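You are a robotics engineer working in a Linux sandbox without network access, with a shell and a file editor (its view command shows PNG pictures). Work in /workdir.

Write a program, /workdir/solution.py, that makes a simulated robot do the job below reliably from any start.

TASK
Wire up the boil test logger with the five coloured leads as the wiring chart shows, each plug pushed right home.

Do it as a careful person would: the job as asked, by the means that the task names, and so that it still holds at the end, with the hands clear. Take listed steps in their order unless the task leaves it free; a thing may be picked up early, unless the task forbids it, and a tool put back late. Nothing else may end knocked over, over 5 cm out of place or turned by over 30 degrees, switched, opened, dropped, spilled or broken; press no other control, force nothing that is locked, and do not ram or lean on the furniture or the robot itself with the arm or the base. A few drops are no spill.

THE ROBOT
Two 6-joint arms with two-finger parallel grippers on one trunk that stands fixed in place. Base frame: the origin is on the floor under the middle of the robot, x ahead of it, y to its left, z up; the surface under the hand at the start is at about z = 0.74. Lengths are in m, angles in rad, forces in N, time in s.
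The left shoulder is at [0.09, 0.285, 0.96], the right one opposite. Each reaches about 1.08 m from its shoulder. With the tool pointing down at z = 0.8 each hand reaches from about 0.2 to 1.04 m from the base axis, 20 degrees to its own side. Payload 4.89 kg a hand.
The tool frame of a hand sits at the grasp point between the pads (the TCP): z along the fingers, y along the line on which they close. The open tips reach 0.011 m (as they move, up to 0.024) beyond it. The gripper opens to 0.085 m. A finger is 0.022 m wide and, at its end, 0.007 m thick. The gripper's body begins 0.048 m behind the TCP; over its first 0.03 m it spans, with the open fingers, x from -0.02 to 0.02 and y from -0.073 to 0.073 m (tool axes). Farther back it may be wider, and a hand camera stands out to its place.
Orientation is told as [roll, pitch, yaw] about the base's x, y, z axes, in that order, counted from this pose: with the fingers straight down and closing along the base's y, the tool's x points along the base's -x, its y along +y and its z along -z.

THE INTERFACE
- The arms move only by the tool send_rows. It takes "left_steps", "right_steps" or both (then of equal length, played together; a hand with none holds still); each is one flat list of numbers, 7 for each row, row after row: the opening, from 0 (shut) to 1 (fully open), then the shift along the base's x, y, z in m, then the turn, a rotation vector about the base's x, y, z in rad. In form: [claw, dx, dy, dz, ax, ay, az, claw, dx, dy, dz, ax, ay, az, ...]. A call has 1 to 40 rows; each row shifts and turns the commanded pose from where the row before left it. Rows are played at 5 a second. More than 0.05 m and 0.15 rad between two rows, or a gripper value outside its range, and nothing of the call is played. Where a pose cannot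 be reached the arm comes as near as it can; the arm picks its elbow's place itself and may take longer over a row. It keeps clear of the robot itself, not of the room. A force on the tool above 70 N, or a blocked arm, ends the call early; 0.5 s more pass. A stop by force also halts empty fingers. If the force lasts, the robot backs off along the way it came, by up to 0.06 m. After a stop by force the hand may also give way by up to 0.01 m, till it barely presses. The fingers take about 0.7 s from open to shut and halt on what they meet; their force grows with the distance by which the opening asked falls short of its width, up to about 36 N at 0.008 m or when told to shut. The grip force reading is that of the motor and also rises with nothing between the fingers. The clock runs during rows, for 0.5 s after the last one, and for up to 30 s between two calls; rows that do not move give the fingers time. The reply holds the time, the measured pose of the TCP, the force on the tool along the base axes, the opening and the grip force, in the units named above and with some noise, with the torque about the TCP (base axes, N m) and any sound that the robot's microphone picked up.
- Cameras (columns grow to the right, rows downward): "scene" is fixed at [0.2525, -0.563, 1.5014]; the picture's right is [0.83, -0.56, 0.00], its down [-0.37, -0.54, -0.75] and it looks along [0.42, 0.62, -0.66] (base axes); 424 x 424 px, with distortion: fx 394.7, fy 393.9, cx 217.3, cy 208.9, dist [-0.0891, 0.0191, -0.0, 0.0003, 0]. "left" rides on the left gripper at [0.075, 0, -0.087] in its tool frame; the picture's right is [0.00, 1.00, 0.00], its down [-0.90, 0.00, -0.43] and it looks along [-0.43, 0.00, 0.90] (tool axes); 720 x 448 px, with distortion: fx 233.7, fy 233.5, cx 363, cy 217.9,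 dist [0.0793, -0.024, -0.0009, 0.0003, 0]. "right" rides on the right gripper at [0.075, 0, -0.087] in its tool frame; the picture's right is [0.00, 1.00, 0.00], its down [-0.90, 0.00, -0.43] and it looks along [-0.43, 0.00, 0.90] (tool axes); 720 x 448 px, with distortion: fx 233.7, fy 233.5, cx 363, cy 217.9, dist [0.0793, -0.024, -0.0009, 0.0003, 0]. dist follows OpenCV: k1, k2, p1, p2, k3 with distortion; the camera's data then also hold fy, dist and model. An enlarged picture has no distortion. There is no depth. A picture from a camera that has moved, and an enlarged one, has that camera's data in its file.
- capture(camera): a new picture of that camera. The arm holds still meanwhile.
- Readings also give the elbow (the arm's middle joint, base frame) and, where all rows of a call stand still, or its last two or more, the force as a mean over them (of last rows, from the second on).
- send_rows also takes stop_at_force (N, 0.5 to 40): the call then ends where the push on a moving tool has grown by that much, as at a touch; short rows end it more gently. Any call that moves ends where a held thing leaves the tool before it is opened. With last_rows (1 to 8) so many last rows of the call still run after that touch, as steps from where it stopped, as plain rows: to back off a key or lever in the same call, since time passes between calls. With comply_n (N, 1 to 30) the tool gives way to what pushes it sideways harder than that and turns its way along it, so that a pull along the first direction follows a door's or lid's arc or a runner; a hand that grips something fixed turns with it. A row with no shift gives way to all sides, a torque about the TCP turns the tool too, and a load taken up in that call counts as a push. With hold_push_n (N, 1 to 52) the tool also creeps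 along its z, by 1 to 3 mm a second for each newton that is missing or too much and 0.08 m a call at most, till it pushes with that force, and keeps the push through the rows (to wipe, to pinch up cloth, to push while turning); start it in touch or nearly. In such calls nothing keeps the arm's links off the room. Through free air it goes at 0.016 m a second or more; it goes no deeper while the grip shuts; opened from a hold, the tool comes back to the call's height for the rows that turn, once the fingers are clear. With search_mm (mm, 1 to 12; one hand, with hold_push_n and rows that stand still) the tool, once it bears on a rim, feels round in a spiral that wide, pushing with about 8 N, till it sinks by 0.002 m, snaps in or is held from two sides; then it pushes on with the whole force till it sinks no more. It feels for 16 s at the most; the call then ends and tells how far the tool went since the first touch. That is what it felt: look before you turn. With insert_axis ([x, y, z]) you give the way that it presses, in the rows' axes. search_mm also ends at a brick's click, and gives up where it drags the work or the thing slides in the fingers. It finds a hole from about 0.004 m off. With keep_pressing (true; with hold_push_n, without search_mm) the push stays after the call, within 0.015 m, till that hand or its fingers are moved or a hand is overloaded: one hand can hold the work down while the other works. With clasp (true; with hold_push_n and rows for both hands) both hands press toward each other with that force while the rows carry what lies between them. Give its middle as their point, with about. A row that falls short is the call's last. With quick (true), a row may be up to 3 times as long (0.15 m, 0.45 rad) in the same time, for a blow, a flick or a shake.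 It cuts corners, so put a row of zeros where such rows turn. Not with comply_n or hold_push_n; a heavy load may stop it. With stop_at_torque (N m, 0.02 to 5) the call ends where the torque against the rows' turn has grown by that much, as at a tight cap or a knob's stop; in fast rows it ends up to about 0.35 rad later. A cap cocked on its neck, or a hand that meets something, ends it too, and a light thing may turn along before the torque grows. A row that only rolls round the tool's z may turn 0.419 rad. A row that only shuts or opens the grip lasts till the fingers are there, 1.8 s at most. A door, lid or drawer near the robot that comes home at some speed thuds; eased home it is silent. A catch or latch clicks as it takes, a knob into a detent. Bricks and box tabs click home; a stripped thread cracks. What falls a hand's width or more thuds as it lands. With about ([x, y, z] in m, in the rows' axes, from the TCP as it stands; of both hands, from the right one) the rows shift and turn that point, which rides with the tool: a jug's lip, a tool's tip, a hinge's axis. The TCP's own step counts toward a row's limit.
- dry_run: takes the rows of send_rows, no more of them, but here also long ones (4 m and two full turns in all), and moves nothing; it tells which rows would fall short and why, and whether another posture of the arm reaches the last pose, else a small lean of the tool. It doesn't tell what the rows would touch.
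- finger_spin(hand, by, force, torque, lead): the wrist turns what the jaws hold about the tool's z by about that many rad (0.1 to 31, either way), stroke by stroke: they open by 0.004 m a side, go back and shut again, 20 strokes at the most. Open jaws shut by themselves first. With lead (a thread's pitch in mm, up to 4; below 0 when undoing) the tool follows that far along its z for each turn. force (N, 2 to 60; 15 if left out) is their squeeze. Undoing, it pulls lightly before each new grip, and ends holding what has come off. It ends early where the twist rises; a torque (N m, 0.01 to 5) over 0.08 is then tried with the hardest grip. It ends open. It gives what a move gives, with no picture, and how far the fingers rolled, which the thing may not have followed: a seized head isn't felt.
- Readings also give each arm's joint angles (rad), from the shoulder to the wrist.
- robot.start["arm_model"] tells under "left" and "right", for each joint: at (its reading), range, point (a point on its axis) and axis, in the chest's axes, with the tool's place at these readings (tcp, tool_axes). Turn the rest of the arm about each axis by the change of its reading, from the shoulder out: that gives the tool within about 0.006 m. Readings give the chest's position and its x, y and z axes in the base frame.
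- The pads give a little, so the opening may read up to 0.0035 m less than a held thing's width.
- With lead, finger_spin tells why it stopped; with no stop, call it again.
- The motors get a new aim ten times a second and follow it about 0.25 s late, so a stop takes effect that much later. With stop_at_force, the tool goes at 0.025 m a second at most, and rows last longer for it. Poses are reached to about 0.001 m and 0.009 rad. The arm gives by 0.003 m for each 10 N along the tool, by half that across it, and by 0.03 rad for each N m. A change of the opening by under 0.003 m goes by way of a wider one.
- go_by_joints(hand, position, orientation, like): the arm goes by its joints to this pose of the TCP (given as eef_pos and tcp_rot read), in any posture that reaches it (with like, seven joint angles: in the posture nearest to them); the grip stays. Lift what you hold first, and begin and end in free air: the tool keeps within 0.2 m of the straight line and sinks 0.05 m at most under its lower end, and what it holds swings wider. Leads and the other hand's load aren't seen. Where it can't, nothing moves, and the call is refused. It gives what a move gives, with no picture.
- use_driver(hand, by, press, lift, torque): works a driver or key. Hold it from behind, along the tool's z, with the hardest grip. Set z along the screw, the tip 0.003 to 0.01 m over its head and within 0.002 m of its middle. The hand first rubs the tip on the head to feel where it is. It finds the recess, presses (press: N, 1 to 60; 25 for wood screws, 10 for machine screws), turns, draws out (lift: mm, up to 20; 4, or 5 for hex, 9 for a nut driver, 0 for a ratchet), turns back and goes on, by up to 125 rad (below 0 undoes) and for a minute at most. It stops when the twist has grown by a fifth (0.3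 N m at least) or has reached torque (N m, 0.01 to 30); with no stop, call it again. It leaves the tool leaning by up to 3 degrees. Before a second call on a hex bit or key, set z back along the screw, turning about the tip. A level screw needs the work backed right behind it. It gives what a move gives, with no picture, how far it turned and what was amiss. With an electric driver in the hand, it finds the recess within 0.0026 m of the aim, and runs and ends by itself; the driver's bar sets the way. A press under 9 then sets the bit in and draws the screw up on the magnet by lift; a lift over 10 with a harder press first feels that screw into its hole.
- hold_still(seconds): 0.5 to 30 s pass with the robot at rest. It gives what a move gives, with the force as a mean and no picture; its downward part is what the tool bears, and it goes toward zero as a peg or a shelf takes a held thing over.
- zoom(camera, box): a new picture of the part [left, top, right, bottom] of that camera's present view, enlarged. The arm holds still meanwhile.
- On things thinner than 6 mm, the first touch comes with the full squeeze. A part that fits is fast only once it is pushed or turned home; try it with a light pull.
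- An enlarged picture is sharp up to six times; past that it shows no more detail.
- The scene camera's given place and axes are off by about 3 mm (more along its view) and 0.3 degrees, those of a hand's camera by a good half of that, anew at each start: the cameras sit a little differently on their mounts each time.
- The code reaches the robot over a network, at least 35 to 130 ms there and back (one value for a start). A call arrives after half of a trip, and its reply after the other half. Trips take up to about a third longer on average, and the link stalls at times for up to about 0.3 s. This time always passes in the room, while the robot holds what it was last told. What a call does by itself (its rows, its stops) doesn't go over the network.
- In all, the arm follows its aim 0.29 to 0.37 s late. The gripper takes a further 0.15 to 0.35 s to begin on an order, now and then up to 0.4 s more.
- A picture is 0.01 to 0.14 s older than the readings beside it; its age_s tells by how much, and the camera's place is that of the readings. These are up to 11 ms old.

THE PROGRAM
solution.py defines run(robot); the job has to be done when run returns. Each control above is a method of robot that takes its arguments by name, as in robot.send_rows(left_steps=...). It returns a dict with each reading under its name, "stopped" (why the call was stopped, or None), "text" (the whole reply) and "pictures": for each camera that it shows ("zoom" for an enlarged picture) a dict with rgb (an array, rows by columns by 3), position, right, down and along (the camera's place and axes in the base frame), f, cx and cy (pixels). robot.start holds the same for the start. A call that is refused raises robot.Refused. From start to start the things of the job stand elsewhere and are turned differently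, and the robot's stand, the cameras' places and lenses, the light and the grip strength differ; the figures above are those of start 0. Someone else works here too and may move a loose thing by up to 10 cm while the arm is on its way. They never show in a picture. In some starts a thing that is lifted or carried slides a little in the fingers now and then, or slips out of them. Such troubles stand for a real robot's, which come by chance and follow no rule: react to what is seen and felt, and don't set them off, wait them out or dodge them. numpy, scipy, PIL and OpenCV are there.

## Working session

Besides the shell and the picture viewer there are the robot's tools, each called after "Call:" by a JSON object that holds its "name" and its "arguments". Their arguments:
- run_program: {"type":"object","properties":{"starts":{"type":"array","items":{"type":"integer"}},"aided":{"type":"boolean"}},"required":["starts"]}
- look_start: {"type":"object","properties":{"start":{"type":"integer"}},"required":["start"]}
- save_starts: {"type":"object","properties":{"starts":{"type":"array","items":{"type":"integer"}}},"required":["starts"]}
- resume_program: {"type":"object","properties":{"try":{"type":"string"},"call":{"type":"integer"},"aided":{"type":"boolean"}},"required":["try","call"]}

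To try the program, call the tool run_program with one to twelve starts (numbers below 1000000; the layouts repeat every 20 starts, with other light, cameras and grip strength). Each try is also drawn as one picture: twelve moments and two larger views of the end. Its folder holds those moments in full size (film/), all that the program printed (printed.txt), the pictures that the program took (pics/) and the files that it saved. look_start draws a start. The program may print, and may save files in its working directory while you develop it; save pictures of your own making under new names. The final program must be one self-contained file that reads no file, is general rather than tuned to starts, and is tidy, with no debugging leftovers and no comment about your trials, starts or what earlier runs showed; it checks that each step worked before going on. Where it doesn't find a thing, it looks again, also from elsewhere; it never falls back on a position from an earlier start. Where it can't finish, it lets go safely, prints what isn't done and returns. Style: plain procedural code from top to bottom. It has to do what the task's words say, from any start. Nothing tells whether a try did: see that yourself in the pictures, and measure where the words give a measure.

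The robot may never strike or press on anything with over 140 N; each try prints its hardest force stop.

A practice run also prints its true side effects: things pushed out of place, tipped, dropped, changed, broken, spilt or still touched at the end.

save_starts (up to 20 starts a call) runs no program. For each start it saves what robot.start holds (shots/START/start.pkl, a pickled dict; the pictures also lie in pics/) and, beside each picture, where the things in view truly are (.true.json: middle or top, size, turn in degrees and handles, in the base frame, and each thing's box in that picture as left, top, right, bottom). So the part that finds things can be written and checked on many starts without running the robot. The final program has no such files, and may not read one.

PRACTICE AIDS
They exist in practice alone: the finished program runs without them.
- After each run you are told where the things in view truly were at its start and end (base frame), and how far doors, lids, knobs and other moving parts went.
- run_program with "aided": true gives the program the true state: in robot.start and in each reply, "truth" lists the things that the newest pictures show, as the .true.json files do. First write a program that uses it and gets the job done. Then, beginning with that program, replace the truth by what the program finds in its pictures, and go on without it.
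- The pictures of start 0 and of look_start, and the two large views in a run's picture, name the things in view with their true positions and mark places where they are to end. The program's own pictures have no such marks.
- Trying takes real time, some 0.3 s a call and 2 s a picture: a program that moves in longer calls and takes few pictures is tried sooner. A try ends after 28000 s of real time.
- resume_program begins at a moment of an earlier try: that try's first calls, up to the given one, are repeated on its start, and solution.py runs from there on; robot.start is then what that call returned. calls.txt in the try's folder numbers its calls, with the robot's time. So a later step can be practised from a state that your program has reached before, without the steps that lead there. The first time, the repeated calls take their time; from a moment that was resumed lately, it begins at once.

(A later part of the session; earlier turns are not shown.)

```bash
cd /workdir && cat src/10_head.py src/15_debug.py src/20_geom.py src/30_arm.py
```

```text
"""Wires the boil test logger: five coloured leads, ten plugs, as the wiring chart shows."""
import itertools

import cv2
import numpy as np
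from scipy import ndimage
from scipy.optimize import least_squares, minimize
from scipy.spatial.transform import Rotation

# ---------------------------------------------------------------- the things (lengths in m)

WIRING = {"blue": ("WATER", "T1"), "yellow": ("FLAME", "T3"), "green": ("AIR", "T2"),
          "grey": ("DATA", "SCALE"), "red": ("OUT", "DC")}

# The panel frame: origin at the logger's middle socket, x into the boxes, y to the left, z up.
SOCKETS = {"WATER": 0.325, "FLAME": 0.270, "AIR": 0.215, "T1": 0.110, "T2": 0.055, "T3": 0.0,
           "SCALE": -0.055, "DC": -0.110, "DATA": -0.225, "OUT": -0.345}
SOCKET_HEIGHT = 0.040
PLATE = (0.044, 0.034)
# Each box: y from, y to, top, colour of its face.
BOXES = [(0.185, 0.355, 0.045, (100, 105, 115)), (-0.140, 0.140, 0.080, (30, 32, 38)),
         (-0.280, -0.170, 0.050, (175, 175, 178)), (-0.380, -0.310, 0.045, (175, 75, 15))]

# The plug frame: origin in the middle of the body, x toward the pins, z up.
THERMO = dict(size=(0.030, 0.025, 0.013), pin=0.014, pin_width=0.016, holes=(0.0055, -0.0055))
PLUGS = {"blue": THERMO, "yellow": THERMO, "green": THERMO,
         "grey": dict(size=(0.028, 0.017, 0.010), pin=0.009, pin_width=0.012, holes=(0.0,)),
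         "red": dict(size=(0.028, 0.013, 0.013), pin=0.010, pin_width=0.0055, holes=(0.0,))}
# The leads' colours against the bench: logarithms of red over green and of blue over green.
TINTS = {"blue": (-0.45, 0.72), "yellow": (0.29, -1.41), "green": (-0.68, -0.53), "grey": (0.07, 0.13), "red": (1.21, -0.02)}
COLOUR_OF = {socket: colour for colour, pair in WIRING.items() for socket in pair}
BOOT_LENGTH, BOOT_RADIUS, ROUNDING = 0.008, 0.0033, 0.0012
LEAD_LENGTH = 0.33

# ---------------------------------------------------------------- the robot

HANDS = ("left", "right")
SIDE = {"left": 1, "right": -1}
BENCH_GUESS = 0.74
FULL_OPEN = 0.085
FINGER_REACH = 0.024
CAMERA_PLACE = np.array([0.075, 0.0, -0.087])
TOOL_DOWN = np.diag([-1.0, 1.0, -1.0])
UP = np.array([0.0, 0.0, 1.0])


# ---------------------------------------------------------------- the method

HAND_OF = {"blue": "left", "yellow": "left", "green": "left", "grey": "right", "red": "right"}
# How far a plug may be from a guess at its pose: shifts along and turns about its own axes.
LYING = [0.003, 0.003, 0.0002, 0.005, 0.005, 0.1]
IN_FINGERS = [0.003, 0.001, 0.003, 0, 0.1, 0]
STAND_OFF = 0.010
HOME_GAP = 0.0012
MOST_SKEW = 0.07
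MOST_ATTEMPTS = 16
NEAR_PLUG = 0.09
SNAG = 6


import json, pickle  #dbg
LOG = dict(lines=[], pics=[], state=None)  #dbg
def note(*words):  #dbg
    state = LOG["state"]  #dbg
    LOG["lines"].append(f"{state['reading']['time_s']:5.0f} p{len(LOG['pics']) - 1} " + " ".join(str(w) for w in words))  #dbg
    open("log.txt", "w").write("\n".join(LOG["lines"]) + "\n")  #dbg
def mm(v):  #dbg
    return np.round(np.asarray(v) * 1e3, 1).tolist()  #dbg
def keep_picture(state, hand, pic):  #dbg
    LOG["pics"].append(dict({k: v for k, v in pic.items() if k != "rgb"}, hand=hand, bench=state["bench_shade"].get(hand), tool=measured(state, hand), origin=state["origin"], yaw=state["yaw"], filled=set(state["filled"])))  #dbg
    pickle.dump(LOG["pics"], open("pics.pkl", "wb"))  #dbg
DROPS = 0.0  #dbg
def test_drop(state, hand, rows):  #dbg
    rng = LOG.setdefault("rng", np.random.default_rng(int(abs(state["robot"].start["left_eef_pos"][0]) * 1e4) + 7))  #dbg
    if rng.random() >= DROPS:  #dbg
        return False  #dbg
    play(state, hand, rows[:rng.integers(1, len(rows))], stop_at_force=SNAG)  #dbg
    at, axes = measured(state, hand); state["aim"][hand].update(at=at, axes=axes)  #dbg
    set_fingers(state, hand, 0.04)  #dbg
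    note("TEST DROP", mm(in_panel(state, at)))  #dbg
    return True  #dbg
FLIPS = True  #dbg
def test_flips(state):  #dbg
    for hand in HANDS:  #dbg
        survey_bench(state, hand)  #dbg
    for colour, pick, count, sense in (("green", max, 2, 1), ("yellow", min, 1, -1), ("grey", min, 2, 1)):  #dbg
        hand = HAND_OF[colour]  #dbg
        plug = pick(state["loose"][colour], key=lambda p: p["at"][1])  #dbg
        for _ in range(count):  #dbg
            x, y, _ = in_panel(state, plug["at"])  #dbg
            pic = look_down(state, hand, (min(x, -0.1), y, 0.25), 0.1, (x - 0.015, y), 0.14)  #dbg
            plug = fit_plug(min(spot_plugs(state, pic, [colour]), key=lambda p: np.linalg.norm(p["at"] - plug["at"])), [pic], LYING)  #dbg
            standing = on_its_edge(plug, pic)  #dbg
            plug = standing or plug  #dbg
            note("TEST FLIP", colour, bool(standing), round(plug["agreement"], 2))  #dbg
            note("->", roll_over(state, hand, plug, surroundings(state, pic, plug), sense))  #dbg

# ---------------------------------------------------------------- geometry and cameras

def turn(roll=0.0, pitch=0.0, yaw=0.0):
    return Rotation.from_euler("xyz", [roll, pitch, yaw]).as_matrix()


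def tool_axes(roll=0.0, pitch=0.0, yaw=0.0):
    return turn(roll, pitch, yaw) @ TOOL_DOWN


def wrap(angle):
    return (angle + np.pi) % (2 * np.pi) - np.pi


def camera_axes(pic):
    return np.array([pic["right"], pic["down"], pic["along"]], float)


def remounted(pic, error):
    """The picture with its camera shifted and turned by the error of its mount."""
    axes = camera_axes(pic)
    right, down, along = Rotation.from_rotvec(error[3:]).as_matrix().T @ axes
    return dict(pic, position=pic["position"] + error[:3] @ axes, right=right, down=down, along=along)


def slopes(pic, points):
    local = (np.asarray(points, float) - pic["position"]) @ camera_axes(pic).T
    depth = np.maximum(local[..., 2], 1e-3)
    return local[..., 0] / depth, local[..., 1] / depth


def project(pic, points):
    x, y = slopes(pic, points)
    if "dist" in pic:
        k1, k2, p1, p2, k3 = pic["dist"]
        r2 = np.minimum(x * x + y * y, 3.5)
        gain = 1 + r2 * (k1 + r2 * (k2 + r2 * k3))
        x, y = (x * gain + 2 * p1 * x * y + p2 * (r2 + 2 * x * x),
                y * gain + 2 * p2 * x * y + p1 * (r2 + 2 * y * y))
    return np.stack([pic["f"] * x + pic["cx"], pic.get("fy", pic["f"]) * y + pic["cy"]], -1)


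def in_picture(pic, pixels, margin=1):
    height, width = pic["rgb"].shape[:2]
    u, v = pixels[..., 0], pixels[..., 1]
    return (u >= margin) & (v >= margin) & (u < width - 1 - margin) & (v < height - 1 - margin)


def behind_open_fingers(pic, points):
    x, y = slopes(pic, points)
    x = np.abs(x)
    return ((y > 0.08) & (x > 0.29) & (x < 0.66)) | ((y > 0.31) & (x > 0.27)) | (y > 0.56)


def sample(image, pixels):
    """The image's values at an array of pixel places."""
    flat = np.asarray(pixels, np.float32).reshape(-1, 2)
    count = len(flat)
    flat = np.pad(flat, ((0, -count % 256), (0, 0))).reshape(-1, 256, 2)
    values = cv2.remap(image, flat, None, cv2.INTER_LINEAR, borderMode=cv2.BORDER_REPLICATE)
    return values.reshape((-1,) + image.shape[2:])[:count].reshape(pixels.shape[:-1] + image.shape[2:])


def grid(first, second):
    return np.meshgrid(first, second, indexing="ij")



def rays(pic, pixels):
    """The unit directions of pixels of an enlarged picture."""
    flat = np.stack([(pixels[..., 0] - pic["cx"]) / pic["f"], (pixels[..., 1] - pic["cy"]) / pic["f"],
                     np.ones(pixels.shape[:-1])], -1)
    return flat @ camera_axes(pic) / np.linalg.norm(flat, axis=-1, keepdims=True)

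# ---------------------------------------------------------------- moving and looking

def new_state(robot):
    """All that the program knows: the last readings, each hand's commanded pose, and what it has measured."""
    start = robot.start
    return dict(robot=robot, reading=start,
                aim={hand: dict(at=np.array(start[hand + "_eef_pos"], float),
                                axes=tool_axes(*start[hand + "_tcp_rot"]), opening=FULL_OPEN) for hand in HANDS},
                mount={hand: np.zeros(6) for hand in HANDS}, bench_shade={}, working=None,
                loose={colour: [] for colour in WIRING}, filled=set(), surveyed=set(), attempts={socket: [] for socket in SOCKETS})


def measured(state, hand):
    reading = state["reading"]
    return np.array(reading[hand + "_eef_pos"], float), tool_axes(*reading[hand + "_tcp_rot"])


def force(state, hand):
    return np.array(state["reading"][hand + "_force"], float)


def rows_to(state, hand, at=None, axes=None, opening=None, step=0.035, swing=0.12):
    """Rows that take the commanded pose straight to the given one."""
    aim = state["aim"][hand]
    at = aim["at"] if at is None else np.asarray(at, float)
    axes = aim["axes"] if axes is None else axes
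    opening = aim["opening"] if opening is None else opening
    shift, rotation = at - aim["at"], Rotation.from_matrix(axes @ aim["axes"].T).as_rotvec()
    count = int(np.ceil(max(np.linalg.norm(shift) / step, np.linalg.norm(rotation) / swing, 1e-3)))
    aim.update(at=at, axes=axes, opening=opening)
    return [[opening / FULL_OPEN, *(shift / count), *(rotation / count)]] * count


def still_rows(state, hand, count):
    return [[state["aim"][hand]["opening"] / FULL_OPEN, 0, 0, 0, 0, 0, 0]] * count


def play(state, hand, rows, **options):
    """Sends rows to one hand. False if they were cut short; the aim is then where the hand stands."""
    aim = state["aim"][hand]
    for first in range(0, len(rows), 40):
        steps = [float(value) for row in rows[first:first + 40] for value in row]
        state["reading"] = state["robot"].send_rows(**{hand + "_steps": steps}, **options)
        head = state["reading"]["text"].split("time_s")[0].strip()  #dbg
        if head and "as much as was asked" not in head and head not in LOG.setdefault("heads", set()):  #dbg
            LOG["heads"].add(head); note("TEXT", head.replace("\n", " ")[:300])  #dbg
        if state["reading"]["stopped"]:
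            aim["at"], axes = measured(state, hand)
            if np.any(np.array(rows)[:, 4:]) or "hold_push_n" in options:
                aim["axes"] = axes
            return False
    return True


def move(state, hand, at=None, axes=None, opening=None, step=0.035, settle=2):
    """Goes straight to a pose, and once more if the hand isn't measured there. False if it didn't get there."""
    aim = state["aim"][hand]
    at, axes = aim["at"] if at is None else np.asarray(at, float), aim["axes"] if axes is None else axes
    for _ in range(2):
        if not play(state, hand, rows_to(state, hand, at, axes, opening, step) + still_rows(state, hand, settle)):
            return False
        now_at, now_axes = measured(state, hand)
        if np.linalg.norm(now_at - at) < 0.006 and Rotation.from_matrix(now_axes @ axes.T).magnitude() < 0.02:
            return True
        note("off", mm(now_at - at), Rotation.from_matrix(now_axes @ axes.T).as_rotvec().round(3), at.round(3))  #dbg
        aim.update(at=now_at, axes=now_axes)
    return False


def feel(state, hand, at, limit, axes=None, step=0.005):
    """Moves slowly and stops at a touch of limit (N). False if it stopped short."""
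    return play(state, hand, rows_to(state, hand, at, axes, step=step), stop_at_force=limit)


def trim(state, hand, point, goal, within=0.0004, tries=3):
    """Nudges the hand until a point of the tool frame is measured at the goal. Gives the distance left."""
    for attempt in range(tries + 1):
        at, axes = measured(state, hand)
        error = goal - (at + axes @ point)
        if np.linalg.norm(error) < within or attempt == tries or np.linalg.norm(error) > 0.01:
            return np.linalg.norm(error)
        play(state, hand, rows_to(state, hand, state["aim"][hand]["at"] + (0.7 if attempt else 0.9) * error) + still_rows(state, hand, 1))


def set_fingers(state, hand, opening):
    state["aim"][hand]["opening"] = opening
    play(state, hand, still_rows(state, hand, 5))
    return state["reading"][hand + "_gripper_width"]


def look(state, hand):
    pic = state["robot"].capture(camera=hand)["pictures"][hand]
    return remounted(pic, state["mount"][hand])


def hand_camera(state, hand):
    """The hand's camera as it stands now, without taking a picture."""
    first = state["robot"].start["pictures"][hand]
    first_at = np.array(state["robot"].start[hand + "_eef_pos"], float)
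    at, axes = measured(state, hand)
    change = axes @ tool_axes(*state["robot"].start[hand + "_tcp_rot"]).T
    return dict(first, position=at + change @ (first["position"] - first_at),
                **{name: change @ first[name] for name in ("right", "down", "along")})


def look_closely(state, hand, point, half_width):
    """An enlarged picture round a point, reaching half_width (m) to either side."""
    camera = remounted(hand_camera(state, hand), state["mount"][hand])
    height, width = camera["rgb"].shape[:2]
    half = np.clip(camera["f"] * half_width / np.linalg.norm(point - camera["position"]), width / 12, width / 3)
    half = np.array([half, half * height / width])
    middle = np.clip(project(camera, point), half, np.array([width, height]) - half)
    box = [int(value) for value in np.r_[middle - half, middle + half]]
    return remounted(state["robot"].zoom(camera=hand, box=box)["pictures"]["zoom"], state["mount"][hand])
```

```bash
cd /workdir && cat src/40_panel.py src/50_plugs.py src/52_cables.py src/55_fit.py
```

```text
# ---------------------------------------------------------------- finding the sockets

def panel_pattern():
    """Points over the fronts of the boxes, in the panel frame, and their colours."""
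    y, z = (a.ravel() for a in grid(np.arange(-0.378, 0.355, 0.006), np.arange(-0.033, 0.022, 0.006)))
    colour = np.full((len(y), 3), np.nan)
    for low, high, _, face in BOXES:
        colour[(y > low) & (y < high)] = face
    for place in SOCKETS.values():
        colour[(abs(y - place) < PLATE[0] / 2) & (abs(z) < PLATE[1] / 2)] = (145, 147, 150)
    keep = ~np.isnan(colour[:, 0])
    return np.stack([0 * y, y, z], -1)[keep], colour[keep]


def panel_likeness(pics, points, colours):
    """How well the pictures show those colours at each set of points (sets by points by 3)."""
    total, weight = 0.0, 0.0
    for pic in pics:
        pixels = project(pic, points)
        seen = (in_picture(pic, pixels) & ~behind_open_fingers(pic, points))[..., None].astype(np.float32)
        count = seen.sum((1, 2)) + 1e-6
        found = sample(pic["rgb"], pixels).astype(np.float32)
        found = (found - (found * seen).sum(1, keepdims=True) / count[:, None, None]) * seen
        wanted = (colours - (colours * seen).sum(1, keepdims=True) / count[:, None, None]) * seen
        spread = np.sqrt((found ** 2).sum((1, 2)) * (wanted ** 2).sum((1, 2))) + 1e-6
        total, weight = total + count * (found * wanted).sum((1, 2)) / spread, weight + count
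    return total / np.maximum(weight, 0.35 * len(pics) * len(colours))


def find_panel(pics):
    """The row of boxes as (x, y, yaw) of the panel frame, or None."""
    points, colours = panel_pattern()
    colours = colours.astype(np.float32)

    def likeness(poses, every=1):
        poses = np.atleast_2d(poses)
        heading = np.stack([-np.sin(poses[:, 2]), np.cos(poses[:, 2]), 0 * poses[:, 2]], -1)
        origin = np.c_[poses[:, :2], np.full(len(poses), BENCH_GUESS + SOCKET_HEIGHT)]
        some = points[::every]
        placed = origin[:, None] + some[None, :, 1:2] * heading[:, None] + some[None, :, 2:] * UP
        return panel_likeness(pics, placed, colours[::every])

    poses = np.array(list(itertools.product(np.arange(0.6, 1.03, 0.01), np.arange(-0.2, 0.33, 0.012),
                                            np.arange(-0.2, 0.21, 0.04))))
    scores = np.concatenate([likeness(part, 7) for part in np.array_split(poses, 40)])
    fits = [minimize(lambda pose: -likeness(pose)[0], start, method="Nelder-Mead",
                     options=dict(initial_simplex=start + np.r_[[[0, 0, 0]], np.diag([0.01, 0.01, 0.04])],
                                  xatol=5e-4, fatol=1e-3))
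            for start in poses[np.argsort(-scores)[:10]]]
    best = min(fits, key=lambda fit: fit.fun)
    note(f"panel at {np.round(best.x, 3)}, likeness {-best.fun:.2f}")  #dbg
    return best.x if -best.fun > 0.7 else None


def on_panel(state, point):
    """A point of the panel frame in the base frame."""
    return state["origin"] + np.asarray(point, float) @ turn(yaw=state["yaw"]).T


def in_panel(state, point):
    """A point of the base frame in the panel frame."""
    return (np.asarray(point, float) - state["origin"]) @ turn(yaw=state["yaw"])


def hole_places(socket):
    return [np.array([0.0, SOCKETS[socket] + offset, 0.0]) for offset in PLUGS[COLOUR_OF[socket]]["holes"]]


def find_holes(state, pic, socket, half_width=0.021, half_height=0.014):
    """Where a socket's holes appear on the panel, from left to right; none unless all are seen as dark spots."""
    pitch = 0.00025
    rows, columns = round(half_height / pitch), round(half_width / pitch)
    down, across = grid(np.arange(-rows, rows + 1) * pitch, np.arange(-columns, columns + 1) * pitch)
    points = on_panel(state, np.stack([0 * down, SOCKETS[socket] - across, -down], -1))
    middle = (np.abs(down) < 0.55 * half_height) & (np.abs(across) < 0.65 * half_width)
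    pixels = project(pic, points)
    if not in_picture(pic, pixels).all() or behind_open_fingers(pic, points[middle]).any():
        return []
    grey = sample(pic["rgb"], pixels).astype(np.float32).mean(-1)
    light, dark = np.percentile(grey, 60), grey[middle].min()
    if dark > 0.7 * light:
        return []
    spots, _ = ndimage.label(grey < (light + dark) / 2)
    rim = np.r_[spots[0], spots[-1], spots[:, 0], spots[:, -1]]
    darkness = np.clip(2 * (light - grey) / (light - dark) - 0.5, 0, 1)
    holes = [np.tensordot(weights / weights.sum(), points, 2)
             for spot in range(1, spots.max() + 1) if spot not in rim and 8e-6 < (spots == spot).sum() * pitch ** 2 < 1.3e-4
             for weights in [darkness * ndimage.binary_dilation(spots == spot, iterations=4)]]
    return sorted(holes, key=lambda hole: -hole[1]) if len(holes) == len(hole_places(socket)) else []


def fit_panel_and_mounts(state, views):
    """Fits the panel's pose and the errors of both camera mounts to the holes seen in the views."""
    sightings = []
    for hand, pic in views:
        view = remounted(pic, state["mount"][hand])
        seen = [(socket, place, project(view, hole)) for socket in SOCKETS
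                for place, hole in zip(hole_places(socket), find_holes(state, view, socket))]
        if seen:
            sightings.append((hand, pic, *map(np.array, zip(*seen))))

    def adopt(values):
        state.update(origin=values[:3], yaw=values[3], mount=dict(left=values[4:10], right=values[10:]))

    def misses():
        return [project(remounted(pic, state["mount"][hand]), on_panel(state, places)) - pixels
                for hand, pic, _, places, pixels in sightings]

    def residuals(values):
        adopt(values)
        return np.concatenate([miss.ravel() for miss in misses()] + [values[4:] * 50])

    start = np.r_[state["origin"], state["yaw"], state["mount"]["left"], state["mount"]["right"]]
    adopt(least_squares(residuals, start, x_scale=1e-3, loss="soft_l1", f_scale=0.3).x)
    counts = dict.fromkeys(SOCKETS, 0)
    for (_, _, sockets, _, _), miss in zip(sightings, misses()):
        for socket in set(sockets[np.linalg.norm(miss, axis=1) < 1.0]):
            counts[socket] += 1
    note("fit", np.round(state["origin"], 4), round(state["yaw"], 4), np.round(state["mount"]["left"] * 1e3, 1), np.round(state["mount"]["right"] * 1e3, 1), list(counts.values()), np.concatenate(misses()).std().round(2))  #dbg
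    return counts


def park(state, hand):
    """Takes a hand up and out to its own side, clear of the things and of the other arm."""
    at = state["aim"][hand]["at"]
    play(state, hand, rows_to(state, hand, [at[0], at[1], max(at[2], BENCH_GUESS + 0.16)]))
    move(state, hand, [0.5, 0.42 * SIDE[hand], BENCH_GUESS + 0.3], tool_axes(), FULL_OPEN, settle=3)


def survey_panel(state):
    """Finds the boxes from afar, then measures the sockets and the camera mounts from close by."""
    pics = [state["robot"].start["pictures"][hand] for hand in HANDS]
    pose = find_panel(pics)
    for x, y, pitch in ((0.55, 0.2, -0.6), (0.62, 0.3, -0.7), (0.48, 0.16, -0.5)):
        if pose is not None:
            break
        for hand in HANDS:
            move(state, hand, [x, y * SIDE[hand], BENCH_GUESS + 0.25], tool_axes(pitch=pitch))
        pose = find_panel([look(state, hand) for hand in HANDS])
    if pose is None:
        return False
    state.update(origin=np.r_[pose[:2], BENCH_GUESS + SOCKET_HEIGHT], yaw=pose[2])
    # Each view: y in the panel frame, distance from the panel, height, roll, pitch, yaw.
    stations = dict(left=[(0.27, 0.08, 0.06, 0, -0.6, 0), (0.24, 0.07, 0.04, 0, -0.4, 0.5), (0.16, 0.07, 0.07, 0.45, -0.8, 0),
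                          (0.09, 0.08, 0.03, 0, -0.15, -0.5), (0.03, 0.07, 0.06, -0.45, -0.7, 0)],
                    right=[(-0.32, 0.08, 0.06, 0, -0.6, 0), (-0.25, 0.07, 0.04, 0, -0.4, -0.5), (-0.17, 0.07, 0.07, -0.45, -0.8, 0),
                           (-0.11, 0.08, 0.03, 0, -0.15, 0.5), (-0.03, 0.07, 0.06, 0.45, -0.7, 0)])
    views = []
    park(state, "right")
    for aside in (0.0, 0.03):
        for hand in HANDS:
            for y, distance, height, roll, pitch, yaw in stations[hand]:
                move(state, hand, on_panel(state, [-distance - aside, y - aside, height]),
                     tool_axes(roll, pitch, yaw + state["yaw"]), FULL_OPEN, settle=3)
                views.append((hand, state["robot"].capture(camera=hand)["pictures"][hand]))
            park(state, hand)
        if min(fit_panel_and_mounts(state, views).values()) >= 2:
            state["bench"] = state["origin"][2] - SOCKET_HEIGHT
            return True
    return False



# ---------------------------------------------------------------- finding the plugs

def shades(pic, blur=1.0):
    """Per pixel: the logarithms of red over green, of blue over green, and of green."""
    red, green, blue = np.log(cv2.GaussianBlur(pic["rgb"].astype(np.float32), (0, 0), blur) + 3).transpose(2, 0, 1)
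    return np.stack([red - green, blue - green, green], -1)


def look_at_plugs(state, hand, point, half_width):
    """An enlarged picture with the bench's shade, taken from the picture itself if that shows mostly bench."""
    pic = look_closely(state, hand, point, half_width)
    x, y = grid(np.arange(-0.6, -0.025, 0.004), np.arange(-0.7, 0.7, 0.004))
    points = on_panel(state, np.stack([x, y, 0 * x - SOCKET_HEIGHT], -1))
    pixels = project(pic, points)
    seen = in_picture(pic, pixels) & ~behind_open_fingers(pic, points)
    if half_width > 0.1 and seen.any():
        state["bench_shade"][hand] = np.median(sample(shades(pic), pixels[seen]), axis=0)
    keep_picture(state, hand, pic)  #dbg
    return dict(pic, bench=state["bench_shade"][hand])


def colour_maps(shade):
    """From shades counted from the bench's: how much each pixel looks like each lead, and like a black boot."""
    maps = {}
    for colour, tint in TINTS.items():
        along = shade[..., :2] @ np.array(tint) / np.dot(tint, tint)
        across = np.abs(shade[..., :2] @ np.array([tint[1], -tint[0]])) / np.dot(tint, tint)
        if colour == "grey":
            maps[colour] = np.clip((along - 0.35) / 0.4, 0, 1) * (along < 2.2) * (across < 0.55) * (shade[..., 2] > -0.6)
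        else:
            maps[colour] = np.clip((along - 0.2) / 0.3, 0, 1) * (across < 0.5 * along)
    black = (np.hypot(shade[..., 0] - 0.1, shade[..., 1] - 0.08) < 0.25) & (shade[..., 0] + shade[..., 1] > 0.07)
    maps["boot"] = np.clip((-shade[..., 2] - 0.3) / 0.35, 0, 1) * black
    return {name: values.astype(np.float32) for name, values in maps.items()}


def top_view(state, pic, x, y, height):
    """The colour maps over a grid of the panel frame, at a height above the bench; 0 where the bench is not seen."""
    points = on_panel(state, np.stack([x, y, 0 * x + height - SOCKET_HEIGHT], -1))
    pixels = project(pic, points)
    seen = in_picture(pic, pixels) & ~behind_open_fingers(pic, points) & (x < -0.002)
    shade = sample(shades(pic), pixels) - pic["bench"]
    bench = (seen & (np.hypot(shade[..., 0], shade[..., 1]) < 0.06)).astype(np.float32)
    reach = 0.012 / abs(x[1, 0] - x[0, 0])
    shade[..., 2] -= cv2.GaussianBlur(shade[..., 2] * bench, (0, 0), reach) / (cv2.GaussianBlur(bench, (0, 0), reach) + 0.01)
    return {name: values * seen for name, values in colour_maps(shade).items()}


def plug_stencils(colour, yaw, pitch):
    """Weights, each summing to 1, of a lying plug's body, of the bench round it, of its boot and of its cable."""
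    length, width, _ = PLUGS[colour]["size"]
    x, y = grid(*[np.arange(-26, 27) * pitch] * 2)
    along, across = x * np.cos(yaw) + y * np.sin(yaw), np.abs(y * np.cos(yaw) - x * np.sin(yaw))
    outside = np.maximum(np.abs(along) - length / 2, across - width / 2)
    behind = -along - length / 2
    parts = [outside < -0.0005, (outside > 0.003) & (outside < 0.007) & ((behind < 0) | (across > 0.005)),
             (behind > 0.002) & (behind < BOOT_LENGTH - 0.0005) & (across < 0.0025),
             (behind > BOOT_LENGTH + 0.001) & (behind < BOOT_LENGTH + 0.008) & (across < 0.002)]
    return [(part / part.sum()).astype(np.float32) for part in parts]


def spot_plugs(state, pic, colours):
    """The plugs of these colours that lie on the bench in a picture, each with a score of about 1 at best."""
    pitch = 0.00125
    x, y = grid(np.arange(-0.6, 0.03, pitch), np.arange(-0.7, 0.7, pitch))
    inside = in_picture(pic, project(pic, on_panel(state, np.stack([x, y, 0 * x - SOCKET_HEIGHT], -1))))
    part = np.ix_(inside.any(1), inside.any(0))
    x, y = x[part], y[part]
    maps = top_view(state, pic, x, y, 0.006)
    yaws = np.linspace(-np.pi, np.pi, 48, endpoint=False)
    found = []
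    for colour in colours:
        own = maps[colour]
        others = 0.6 * np.max([maps[name] for name in WIRING if name != colour], axis=0) * (1 - own)
        scores = []
        for yaw in yaws:
            body, round_it, boot, cable = plug_stencils(colour, yaw, pitch)
            layers = [(own, 0.65 * body - 0.6 * round_it + 0.12 * cable), (others, 0.4 * body + 0.15 * boot),
                      (maps["boot"], 0.25 * boot)]
            scores.append(sum(cv2.filter2D(layer, -1, weights, borderType=cv2.BORDER_CONSTANT) for layer, weights in layers))
        # Plugs in their sockets seem to lie at the foot of the panel.
        best, which = np.max(scores, axis=0) * (x < -0.011), np.argmax(scores, axis=0)
        while best.max() > 0.56:
            cell = np.unravel_index(best.argmax(), best.shape)
            at = on_panel(state, [x[cell], y[cell], PLUGS[colour]["size"][2] / 2 - SOCKET_HEIGHT])
            found.append(dict(colour=colour, at=at, axes=turn(yaw=yaws[which[cell]] + state["yaw"]), score=float(best[cell])))
            best[np.hypot(x - x[cell], y - y[cell]) < 0.02] = 0
    return found


def trace_cable(pic, plug):
    """Follows a plug's cable in a picture from above. Gives places 2 mm apart from the pins on, and
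    whether another lead lies over each."""
    maps = colour_maps(shades(pic) - pic["bench"])
    own, foreign = maps[plug["colour"]], np.max([maps[name] for name in WIRING if name != plug["colour"]], axis=0)
    covered = (foreign > 0.6) if plug["colour"] == "grey" else (own < 0.5)
    scale = pic["f"] / np.linalg.norm(plug["at"] - pic["position"])
    track = cv2.GaussianBlur(np.maximum(own, 0.5 * foreign), (0, 0), 0.001 * scale)
    kind, yaw = PLUGS[plug["colour"]], heading(plug) + np.pi
    along = np.arange(-kind["size"][0] / 2 - kind["pin"], kind["size"][0] / 2 + BOOT_LENGTH + 0.002, 0.002)
    places = list(plug["at"] + np.outer(along, turn(yaw=yaw)[:, 0]))
    kinks, bends = (a.reshape(-1, 1) for a in grid(np.linspace(-0.45, 0.45, 19), np.linspace(-0.06, 0.06, 13)))
    for _ in range(40):
        yaws = yaw + kinks + bends * np.arange(12)
        arcs = places[-1] + 0.002 * np.cumsum(np.stack([np.cos(yaws), np.sin(yaws), 0 * yaws], -1), axis=1)
        pixels = project(pic, arcs)
        scores = (sample(track, pixels) * in_picture(pic, pixels)).mean(1) - 0.3 * abs(kinks[:, 0]) - abs(bends[:, 0])
        best = scores.argmax()
        if scores[best] < 0.25 or not in_picture(pic, pixels[best, 5]):
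            break
        places, yaw = places + list(arcs[best, :2]), yaws[best, 1]
    places = np.array(places)
    return places, (sample(covered.astype(np.float32), project(pic, places)) > 0.5) & (np.arange(len(places)) > len(along))


def body_gap(colour, at, axes, pic, pixels):
    """How far the rays of these pixels pass outside a plug's body; below 0 where they go through it."""
    edges = [[1, 0, 0], [0, 1, 0], [0, 0, 1], [1, 1, 0], [1, -1, 0], [1, 0, 1], [1, 0, -1], [0, 1, 1], [0, 1, -1]]
    normals = np.cross((rays(pic, pixels) @ axes)[..., None, :], edges)
    normals /= np.linalg.norm(normals, axis=-1, keepdims=True) + 1e-9
    core = np.array(PLUGS[colour]["size"]) / 2 - ROUNDING
    return (np.abs(normals @ ((pic["position"] - at) @ axes)) - np.abs(normals) @ core).max(-1) - ROUNDING


def colour_picture(pic, colour):
    """About 1 where a close picture shows the colour, and less elsewhere."""
    shade = shades(pic, 1.5) - pic["bench"]
    if colour != "grey":
        return colour_maps(shade)[colour]
    return (np.clip(shade[..., 1] / 0.07, -0.5, 2.2) * (np.hypot(shade[..., 0], shade[..., 1]) < 0.3)).astype(np.float32)


def outline_edges(colour, at, axes, pic, likeness, reach):
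    """The pixels where the colour ends, within reach of the expected outline; and how many places were searched."""
    size = np.array(PLUGS[colour]["size"])
    scale = pic["f"] / np.linalg.norm(at - pic["position"])
    corners = np.array(list(itertools.product((-0.5, 0.5), repeat=3))) * (size - ROUNDING / 2)
    hull = cv2.convexHull(project(pic, at + corners @ axes.T).astype(np.float32))[:, 0]
    places, normals = [], []
    for start, end in zip(hull, np.roll(hull, -1, 0)):
        length = np.linalg.norm(end - start)
        for share in np.arange(0.001 * scale, length - 0.001 * scale, 0.0007 * scale) / max(length, 1):
            places.append(start + share * (end - start))
            normals.append(np.array([end[1] - start[1], start[0] - end[0]]) / length)
    places, normals = np.reshape(places, (-1, 2)), np.reshape(normals, (-1, 2))
    boot = project(pic, at - np.outer(size[0] / 2 + np.linspace(0, 0.012, 7), axes[:, 0]))
    clear = np.linalg.norm(places[:, None] - boot, axis=-1).min(1) > (BOOT_RADIUS + 0.0007) * scale
    keep = clear & in_picture(pic, places, 3)
    if not keep.any():
        return np.zeros((0, 2)), 1
    offsets = np.arange(-reach - 0.0005, reach + 0.0005, 0.00005) * scale
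    lines = places[keep, None] + offsets[:, None] * normals[keep, None]
    fall = -20 * ndimage.gaussian_filter1d(sample(likeness, lines), 5, axis=1, order=1, mode="nearest")
    steepest = fall[:, 10:-10].argmax(1) + 10
    return lines[np.arange(len(lines)), steepest][fall[:, 10:-10].max(1) > 0.35], int(clear.sum())


def fit_plug(plug, pics, spread):
    """Fits a plug's pose to its outline in the pictures, from a guess that is good to spread (shifts and turns
    in the plug's frame). Its agreement is the share of the outline that is found where that pose puts it."""
    colour, at, axes = plug["colour"], plug["at"], plug["axes"]
    likenesses = [colour_picture(pic, colour) for pic in pics]

    def pose(values):
        change = values * spread
        return at + axes @ change[:3], axes @ Rotation.from_rotvec(change[3:]).as_matrix()

    def gaps(values):
        return np.concatenate([body_gap(colour, *pose(values), pic, pixels) for pic, (pixels, _) in zip(pics, edges)])

    def residuals(values):
        misses = gaps(values) / tolerance
        return np.r_[np.sign(misses) * np.sqrt(np.log1p(misses ** 2)) * tolerance / 0.0004, values]

    best = None
    for reaches in ((0.0015, 0.001, 0.0008), (0.004, 0.003, 0.002, 0.001, 0.0008), (0.009, 0.006, 0.003, 0.0015, 0.0008)):
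        values = np.zeros(6)
        for reach in reaches:
            tolerance = reach / 5
            edges = [outline_edges(colour, *pose(values), pic, likeness, reach) for pic, likeness in zip(pics, likenesses)]
            values = least_squares(residuals, values, max_nfev=15).x
        agreement = (np.abs(gaps(values)) < 0.0005).sum() / sum(count for _, count in edges)
        if best is None or agreement > best["agreement"] + 0.05:
            best = dict(colour=colour, at=pose(values)[0], axes=pose(values)[1], agreement=agreement)
        if best["agreement"] > 0.85:
            break
    return best


def on_its_back(plug, pic):
    """Whether a thermocouple plug, which fits only one way up, shows its plain underside instead of its two screws."""
    along, across = grid(np.linspace(-0.007, 0.007, 15), np.linspace(-0.008, 0.008, 17))
    top = plug["at"] + np.stack([along, across, 0 * along + THERMO["size"][2] / 2], -1) @ plug["axes"].T
    tint = (sample(shades(pic, 1.5), project(pic, top)) - pic["bench"])[..., :2] @ TINTS[plug["colour"]]
    return PLUGS[plug["colour"]] is THERMO and tint.min() > 0.7 * np.median(tint) > 0
```

```bash
cd /workdir && cat src/60_grasp.py src/65_free.py
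```

```text
# ---------------------------------------------------------------- taking hold of things

def heading(thing):
    return np.arctan2(thing["axes"][1, 0], thing["axes"][0, 0])


def rise(state, hand):
    """Up until the fingertips are higher than the boxes, giving way to a lead that clings to the fingers."""
    aim = state["aim"][hand]
    for _ in range(5):
        if aim["at"][2] > state["bench"] + 0.14 or feel(state, hand, [*aim["at"][:2], state["bench"] + 0.16], 3):
            return
        pull = force(state, hand) * [1, 1, 0]
        note("CLINGS", force(state, hand), mm(in_panel(state, aim["at"])))  #dbg
        slack = aim["at"] + 0.025 * pull / (np.linalg.norm(pull) + 1e-6)
        if has_room(state, slack + aim["axes"] @ (FINGER_REACH * UP), aim["axes"], aim["opening"]):
            feel(state, hand, slack, 5)


def work_with(state, hand):
    if state["working"] not in (None, hand):
        park(state, state["working"])
    state["working"] = hand


def look_down(state, hand, eye, pitch, target, half_width):
    """A picture of the bench round target (x, y) with the camera at eye (x, y, height), in the panel frame."""
    work_with(state, hand)
    rise(state, hand)
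    axes = tool_axes(0, pitch, state["yaw"])
    move(state, hand, on_panel(state, np.array(eye) - SOCKET_HEIGHT * UP) - axes @ CAMERA_PLACE, axes, FULL_OPEN,
         step=0.045, settle=3)
    return look_at_plugs(state, hand, on_panel(state, [*target, -SOCKET_HEIGHT]), half_width)


def hand_points(opening):
    """Points over the fingers, the gripper and its camera, in the tool frame."""
    # Each part: height above the fingertips, x from, x to, half its width.
    parts = [(0.0, -0.011, 0.011, opening / 2 + 0.007), (0.02, -0.012, 0.012, opening / 2 + 0.016),
             (0.045, -0.0135, 0.0135, opening / 2 + 0.025), (0.072, -0.02, 0.02, 0.065), (0.1, -0.02, 0.02, 0.065),
             (0.105, -0.04, 0.04, 0.03), (0.09, 0.05, 0.1, 0.025), (0.13, 0.05, 0.11, 0.025)]
    return np.array([[x, y, FINGER_REACH - height] for height, front, back, half in parts
                     for x in np.linspace(front, back, 4) for y in np.linspace(-half, half, 13)])


def has_room(state, tips, axes, opening):
    """Whether the hand, its fingertips at that place, is clear of the boxes and of the plugs in their sockets."""
    x, y, z = in_panel(state, tips + (hand_points(opening) - FINGER_REACH * UP) @ axes.T).T
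    hits = (x > 0.025) & (z < 0.13)
    for low, high, top, _ in BOXES:
        hits |= (x > -0.003) & (y > low - 0.005) & (y < high + 0.005) & (z < top + 0.006)
    for socket in state["filled"]:
        length, width, height = PLUGS[COLOUR_OF[socket]]["size"]
        hits |= (x > -length - BOOT_LENGTH - 0.005) & (abs(y - SOCKETS[socket]) < width / 2 + 0.004) & (z < height / 2 + 0.004)
    return not hits.any()


def surroundings(state, pic, plug):
    """Points round a plug where a picture from above shows leads: "all", "foreign" ones, and other plugs ("solid")."""
    middle = in_panel(state, plug["at"])
    x, y = grid(*[centre + np.arange(-0.17, 0.17, 0.0008) for centre in middle[:2]])
    maps = top_view(state, pic, x, y, middle[2] + SOCKET_HEIGHT)
    points = on_panel(state, np.stack([x, y, 0 * x + middle[2]], -1))
    kind = PLUGS[plug["colour"]]
    local = (points - plug["at"]) @ plug["axes"]
    ahead, behind, across = local[..., 0] - kind["size"][0] / 2, -local[..., 0] - kind["size"][0] / 2, abs(local[..., 1])
    body = body_gap(plug["colour"], plug["at"], plug["axes"], pic, project(pic, points)) < 0.0015
    # Bare pins, screws and the edge of the boot pass for grey.
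    maps["grey"][((ahead > -0.002) & (ahead < kind["pin"] + 0.004) & (across < kind["pin_width"] / 2 + 0.003))
                 | ((behind > -0.002) & (behind < BOOT_LENGTH + 0.003) & (across < 0.0055)) | (body & (kind is THERMO))] = 0
    maps[plug["colour"]][body | ((behind > 0) & (behind < 0.016) & (across < 0.005))] = 0
    masks = {colour: ndimage.binary_opening(maps[colour] > 0.5, np.ones((2, 2))) for colour in WIRING}
    return dict(all=points[np.any(list(masks.values()), axis=0)],
                foreign=points[np.any([mask for colour, mask in masks.items() if colour != plug["colour"]], axis=0)],
                solid=points[np.any([ndimage.binary_opening(mask, np.ones((12, 12))) for mask in masks.values()], axis=0)])


def count_within(points, middle, yaw, half_length, half_width):
    """How many of the points lie in a rectangle, seen from above."""
    along, across, _ = ((points - middle) @ turn(yaw=yaw)).T
    return int(((abs(along) < half_length) & (abs(across) < half_width)).sum())


def way_in(state, grasp, cables):
    """The nearest place, as a shift from the grasp, where the shut fingertips can come down between the cables."""
    shifts = np.array([[x, y, 0] for x in np.arange(-0.036, 0.037, 0.003) for y in np.arange(-0.036, 0.037, 0.003)])
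    shifts = shifts[np.argsort(np.linalg.norm(shifts, axis=1))] @ turn(yaw=grasp["yaw"]).T
    cables = cables[np.linalg.norm(cables - grasp["point"], axis=1) < 0.075]
    return next((shift for shift in shifts
                 if count_within(cables, grasp["point"] + shift, grasp["yaw"], 0.0145, 0.011) < 5
                 and has_room(state, *fingertips(grasp, grasp["parting"], shift), 0.0)), None)


def fingertips(grasp, height=None, shift=0.0):
    """The middle of the fingertips, with their lowest corner at the height, and the tool's axes."""
    height = grasp["height"] if height is None else height
    place = np.r_[grasp["point"][:2], height + 0.011 * abs(np.sin(grasp["lean"]))]
    return place + shift, tool_axes(0, -grasp["lean"], grasp["yaw"])


def plan_grasp(state, plug, shown):
    """How to take the plug by its sides so that it can be pushed home; None if there is no way as it lies."""
    _, width, height = PLUGS[plug["colour"]]["size"]
    yaw, bottom = heading(plug), plug["at"][2] - height / 2
    if abs(wrap(yaw - state["yaw"])) > 2.0:
        return None
    crowded = count_within(shown["all"], plug["at"], yaw, 0.019, width / 2 + 0.016) > 8
    opening = width + (0.01 if crowded else 0.008)
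    for back, lean in itertools.product((0.002, 0.005), (0.15, 0.25) if crowded else (0.25, 0.4)):
        grasp = dict(point=plug["at"] - back * turn(yaw=yaw)[:, 0], yaw=yaw, lean=lean, opening=opening, entry=None,
                     height=bottom + (0.004 if crowded else 0.0012), parting=bottom + height + 0.0008)
        if count_within(shown["solid"], grasp["point"], yaw, 0.013, opening / 2 + 0.011) > 5:
            continue
        if crowded:
            grasp["entry"] = way_in(state, grasp, shown["all"])
        if has_room(state, *fingertips(grasp), opening) and (not crowded or grasp["entry"] is not None):
            note("grasp", lean, back, "crowded" if crowded else "", None if grasp["entry"] is None else mm(grasp["entry"] @ turn(yaw=yaw)))  #dbg
            return grasp
    return None


def hover(state, hand, grasp):
    """From above the boxes to 45 mm over the place where the fingertips are to come down."""
    parting = grasp["entry"] is not None
    tips, axes = fingertips(grasp, shift=grasp["entry"] if parting else 0.0)
    at = tips - axes @ (FINGER_REACH * UP) + 0.045 * UP
    move(state, hand, [at[0], at[1], max(at[2], state["bench"] + 0.16)], axes, 0.0 if parting else grasp["opening"], settle=3)
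    return np.linalg.norm((measured(state, hand)[0] - at)[:2]) < 0.04 and move(state, hand, at, axes, step=0.025)


def feel_with_tips(state, hand, tips, axes, limit):
    return feel(state, hand, tips - axes @ (FINGER_REACH * UP), limit, axes)


def lower(state, hand, tips, axes):
    """Takes the fingertips gently down to a place. False if something is in the way."""
    def error():
        at, now_axes = measured(state, hand)
        return tips - (at + now_axes @ (FINGER_REACH * UP))

    if not feel(state, hand, state["aim"][hand]["at"] + error() + 0.004 * UP, 5, axes) and error()[2] < -0.005:
        note("blocked above", mm(error()))  #dbg
        return False
    feel(state, hand, state["aim"][hand]["at"] + error() + 0.001 * UP, 5, step=0.002)
    left = trim(state, hand, FINGER_REACH * UP, tips, within=0.0006, tries=2)
    note("down", mm(-error()), force(state, hand))  #dbg
    return left < 0.002 and force(state, hand)[2] < 12


def part_cables(state, hand, grasp):
    """From the hover: comes down between the cables with shut fingers, pushes them off the grasp and opens."""
    entry = grasp["entry"]
    tips, axes = fingertips(grasp, grasp["parting"], entry)
    if not lower(state, hand, tips, axes):
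        return False
    if entry.any():
        at, beyond = state["aim"][hand]["at"] - entry, -0.004 * entry / np.linalg.norm(entry)
        beyond *= has_room(state, tips - entry + beyond, axes, 0.0)
        if not (feel(state, hand, at + beyond, 4) and feel(state, hand, at, 4)):
            return False
    set_fingers(state, hand, grasp["opening"])
    return True


def stand_over(state, hand, grasp, height):
    """Takes the fingertips, at a height above the bench's things, over the grasp. False if there is no room."""
    tips, axes = fingertips(grasp, height)
    if not (has_room(state, *fingertips(grasp, shift=0.003 * UP), grasp["opening"] - 0.004) and feel_with_tips(state, hand, tips, axes, 4)):
        note("no room to stand over")  #dbg
        return False
    return trim(state, hand, FINGER_REACH * UP, tips, within=0.001, tries=1) < 0.003


def let_go(state, hand, opening):
    set_fingers(state, hand, opening)
    rise(state, hand)


def in_world(state, hand, held):
    at, axes = measured(state, hand)
    return dict(held, at=at + axes @ held["at"], axes=axes @ held["axes"])


def in_tool(state, hand, plug):
    at, axes = measured(state, hand)
    return dict(plug, at=(plug["at"] - at) @ axes, axes=axes.T @ plug["axes"])


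def look_at_held(state, hand, plug):
    return look_at_plugs(state, hand, plug["at"] + 0.008 * plug["axes"][:, 0], 0.05)


def cable_span(plug, pic, rear, front, colours):
    """The share of the plug's width over which a cable shows on top, between two distances from its middle."""
    _, width, height = PLUGS[plug["colour"]]["size"]
    along, across = grid(np.linspace(rear, front, 20), np.linspace(-width / 2, width / 2, 20))
    points = plug["at"] + np.stack([along, across, 0 * along + height / 2], -1) @ plug["axes"].T
    maps = colour_maps(sample(shades(pic, 2.0), project(pic, points)) - pic["bench"])
    span = max(((maps[colour] > 0.9).sum(0) > 2).mean() for colour in colours if colour != "grey")
    note("cable span", rear, round(span, 2))  if span else 0  #dbg
    return span


def centre_on_plug(state, hand, plug, grasp):
    """Brings the open fingers just over the plug, following it if it shifts. Gives the plug and the grasp, or None."""
    if not hover(state, hand, grasp):
        return None
    for attempt in range(4):
        seen = fit_plug(plug, [look_at_plugs(state, hand, plug["at"], 0.05)], LYING)
        shift, swing = np.abs((seen["at"] - plug["at"]) @ plug["axes"]), wrap(heading(seen) - heading(plug))
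        note("hover", attempt, mm((seen["at"] - plug["at"]) @ plug["axes"]), round(swing, 3), round(seen["agreement"], 2))  #dbg
        if seen["agreement"] < 0.35 or shift.max() > 0.012 or abs(swing) > 0.4:
            return None
        grasp = dict(grasp, point=seen["at"] + turn(yaw=swing) @ (grasp["point"] - plug["at"]), yaw=heading(seen))
        plug = seen
        if grasp["entry"] is None:
            return (plug, grasp) if stand_over(state, hand, grasp, grasp["height"] + 0.022) else None
        if attempt and max(shift[0], shift[1] + 0.011 * abs(swing)) < 0.0045:
            return plug, grasp
        if not (stand_over(state, hand, grasp, grasp["parting"]) if attempt else part_cables(state, hand, grasp)):
            return None
    return None


def grip_plug(state, hand, plug, grasp):
    """Takes a plug by its sides where it lies. Gives its pose in the tool frame; None if that failed."""
    colour = plug["colour"]
    centred = centre_on_plug(state, hand, plug, grasp)
    if centred is None or not lower(state, hand, *fingertips(centred[1])):
        return None
    width = set_fingers(state, hand, 0.0)
    note("width", width, force(state, hand))  #dbg
    if -0.0013 < width - PLUGS[colour]["size"][1] < 0.00065:
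        sides = measured(state, hand)[1][:, 1]
        ahead = np.cross(sides, UP) / np.linalg.norm(np.cross(sides, UP))
        plug = dict(centred[0], axes=np.stack([ahead, sides, np.cross(ahead, sides)], -1))
        pic = look_at_held(state, hand, plug)
        level = fit_plug(plug, [pic], [0.003, 0.002, 0.0001, 0, 0, 0])
        outline = fit_plug(level, [pic], IN_FINGERS)
        propped = outline["agreement"] > 0.85 and (abs(outline["axes"][2, 0]) > 0.08 or outline["at"][2] - level["at"][2] > 0.003)
        note("gripped", mm((level["at"] - plug["at"]) @ plug["axes"]), round(level["agreement"], 2), "free", mm((outline["at"] - level["at"]) @ plug["axes"]), Rotation.from_matrix(plug["axes"].T @ outline["axes"]).as_rotvec().round(3)[1], round(outline["agreement"], 2), "PROPPED" if propped else "")  #dbg
        pinched_lead = cable_span(level, pic, -0.004, 0.006, set(WIRING) - {colour}) > 0.12
        if outline["agreement"] > 0.5 and not pinched_lead and not on_its_back(level, pic):
            return dict(in_tool(state, hand, outline if propped else level), outline=in_tool(state, hand, outline))
    set_fingers(state, hand, grasp["opening"])
    return None


def away_from_cables(grasp):
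    """A sideways shift toward where the fingers came in between the cables."""
    across = turn(yaw=grasp["yaw"])[:, 1]
    return across * (0.0 if grasp["entry"] is None else np.clip(3 * grasp["entry"] @ across, -0.02, 0.02))


# ---------------------------------------------------------------- freeing a plug that can't be gripped as it lies

def plan_drag(state, plug, pic, from_afar):
    """Where to pinch a plug's own cable, at its boot or (from_afar) behind the leads that lie over it, and the
    path that draws it back, away from a neighbour, and turns it toward the panel."""
    shown = surroundings(state, pic, plug)
    places, covered = trace_cable(pic, plug)
    behind_boot = plug["at"] - (PLUGS[plug["colour"]]["size"][0] / 2 + 0.014) * plug["axes"][:, 0]
    boot = np.argmin(np.linalg.norm(places - behind_boot, axis=1))
    uncovered = np.flatnonzero(covered[:boot + 25]).max(initial=boot - 9) + 9
    left = turn(yaw=heading(plug))[:, 1]
    neighbours = [count_within(shown["solid"], plug["at"] + 0.02 * side * left, heading(plug), 0.015, 0.015) for side in (1, -1)]
    asides = [0.035 * np.sign(neighbours[1] - neighbours[0]) * left] if max(neighbours) > 5 and not from_afar else []

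    def awkwardness(index):
        crowded = (np.linalg.norm((shown["foreign"] - places[index])[:, :2], axis=1) < 0.013).sum() > 4
        return from_afar and crowded, from_afar and index < uncovered, covered[index - 6:index + 7].any()

    for index, lean in itertools.product(sorted(range(boot, len(places) - 4, 3), key=awkwardness), (0.0, 0.15)):
        tangent = places[index - 4] - places[index + 4]
        yaw = np.arctan2(tangent[1], tangent[0])
        swing = np.clip(wrap(state["yaw"] - yaw), -1.6, 1.6) * (index < boot + 15)
        grasp = dict(point=places[index], yaw=state["yaw"] + wrap(2 * (yaw + swing / 2 - state["yaw"])) / 2 - swing / 2,
                     lean=lean, opening=0.014, parting=state["bench"] + 0.014,
                     height=state["bench"] + (0.003 if index <= boot + 3 and not lean else 0.001))
        grasp["entry"] = way_in(state, grasp, shown["foreign"])
        if grasp["entry"] is None or count_within(shown["solid"], places[index], yaw, 0.012, 0.017) > 5:
            continue
        back = -0.055 * turn(yaw=yaw + swing / 2 if abs(swing) < 1.6 else state["yaw"])[:, 0]
        for aside in asides + [away_from_cables(grasp)]:
            grasp["path"] = [(share * (back + aside) + lift * UP, share * swing)
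                             for share, lift in ((0.0, 0.004), (0.5, 0.005), (1.0, 0.005), (1.0, 0.002))]
            if all(has_room(state, *fingertips(dict(grasp, yaw=grasp["yaw"] + turned), shift=moved - 0.005 * UP), 0.016)
                   for moved, turned in grasp["path"]):
                note("drag", "afar" if from_afar else "near", 2 * (index - boot), lean, mm(grasp["entry"]), mm(back + aside), round(swing, 2), neighbours)  #dbg
                return grasp
    return None


def cable_offset(state, hand, colour, grasp):
    """How far to the side of the grasp a cable of this colour runs in under the fingertips; 0 if none shows."""
    pic = look_at_plugs(state, hand, grasp["point"], 0.05)
    along, across = grid(np.linspace(-0.014, -0.005, 10), np.linspace(-0.014, 0.014, 57))
    points = np.stack([along, across, 0 * along], -1) @ turn(yaw=grasp["yaw"]).T + np.r_[grasp["point"][:2], state["bench"] + 0.004]
    found = colour_maps(sample(shades(pic, 2.0), project(pic, points)) - pic["bench"])[colour] > 0.5
    note("cable offset", found.sum(), mm(np.median(across[found])) if found.any() else None)  #dbg
    return np.median(across[found]) if found.sum() > 15 else 0.0


def drag_by_cable(state, hand, plug, from_afar):
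    """Pinches a plug's cable and draws the plug out to where there is room to grip it. False if there is no way to."""
    x, y, _ = in_panel(state, plug["at"] - 0.06 * plug["axes"][:, 0])
    grasp = plan_drag(state, plug, look_down(state, hand, (min(x, -0.1), y, 0.25), 0.1, (x, y), 0.18), from_afar)
    if grasp is None:
        return False
    if hover(state, hand, grasp) and part_cables(state, hand, grasp):
        grasp["point"] = grasp["point"] + cable_offset(state, hand, plug["colour"], grasp) * turn(yaw=grasp["yaw"])[:, 1]
        if stand_over(state, hand, grasp, grasp["parting"]) and lower(state, hand, *fingertips(grasp)):
            set_fingers(state, hand, 0.0)
            note("pinched", state["reading"][hand + "_gripper_width"])  #dbg
            for moved, turned in grasp["path"]:
                if not feel_with_tips(state, hand, *fingertips(dict(grasp, yaw=grasp["yaw"] + turned), shift=moved), 3.5):
                    note("drag stopped", state["reading"]["stopped"])  #dbg
                    break
            # Going back over the plug slackens any lead that the fingers have drawn along.
            set_fingers(state, hand, grasp["opening"])
            feel(state, hand, state["aim"][hand]["at"] + 0.015 * UP, 3.5)
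            feel_with_tips(state, hand, *fingertips(grasp, state["bench"] + 0.03), 3.5)
    let_go(state, hand, grasp["opening"])
    return True


def on_its_edge(plug, pic):
    """The pose of a plug that was taken to lie flat, if the picture shows it standing on its edge; else None."""
    _, width, height = PLUGS[plug["colour"]]["size"]
    guess = dict(plug, at=plug["at"] + (width - height) / 2 * UP, axes=plug["axes"] @ turn(roll=np.pi / 2))
    standing = fit_plug(guess, [pic], [0.003, 0.0002, 0.003, 0.005, 0.1, 0.005])
    return standing if width > height and standing["agreement"] > max(0.75, plug["agreement"] + 0.2) else None


def roll_over(state, hand, plug, shown, sense):
    """Pinches a plug's boot and rolls the plug by a quarter turn about its axis. False if there is no room to."""
    frame = turn(yaw=heading(plug))
    boot = plug["at"] - (PLUGS[plug["colour"]]["size"][0] / 2 + 0.0135) * frame[:, 0]

    def pose(roll, height):
        axes = frame @ tool_axes(roll=sense * roll)
        return np.r_[boot[:2], state["bench"] + height] + 0.0025 * axes[:, 2], axes

    pinch, rolled = pose(-0.25, boot[2] - state["bench"]), pose(1.05, 0.022)
    if (abs(wrap(heading(plug) - state["yaw"])) > 1.0 or count_within(shown["foreign"], boot, heading(plug), 0.014, 0.016) > 4
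            or not (has_room(state, *pinch, 0.014) and has_room(state, *rolled, 0.014))):
        return False
    at = pinch[0] - pinch[1] @ (FINGER_REACH * UP)
    move(state, hand, at + 0.13 * UP, pinch[1], 0.013, settle=3)
    if move(state, hand, at + 0.04 * UP, step=0.025) and lower(state, hand, *pinch):
        width = set_fingers(state, hand, 0.0)
        note("roll", sense, width)  #dbg
        if width > BOOT_RADIUS:
            for roll, height in ((-0.25, 0.022), (0.2, 0.022), (0.6, 0.022), (1.05, 0.022), (1.05, 0.012)):
                if not feel_with_tips(state, hand, *pose(roll, height), 3):
                    note("roll stopped", roll, height, mm(measured(state, hand)[0] + measured(state, hand)[1] @ (FINGER_REACH * UP) - state["bench"] * UP)[2], force(state, hand))  #dbg
                    break
        set_fingers(state, hand, 0.013)
        feel(state, hand, state["aim"][hand]["at"] - 0.025 * state["aim"][hand]["axes"][:, 2], 3)
    let_go(state, hand, 0.013)
    return True
```

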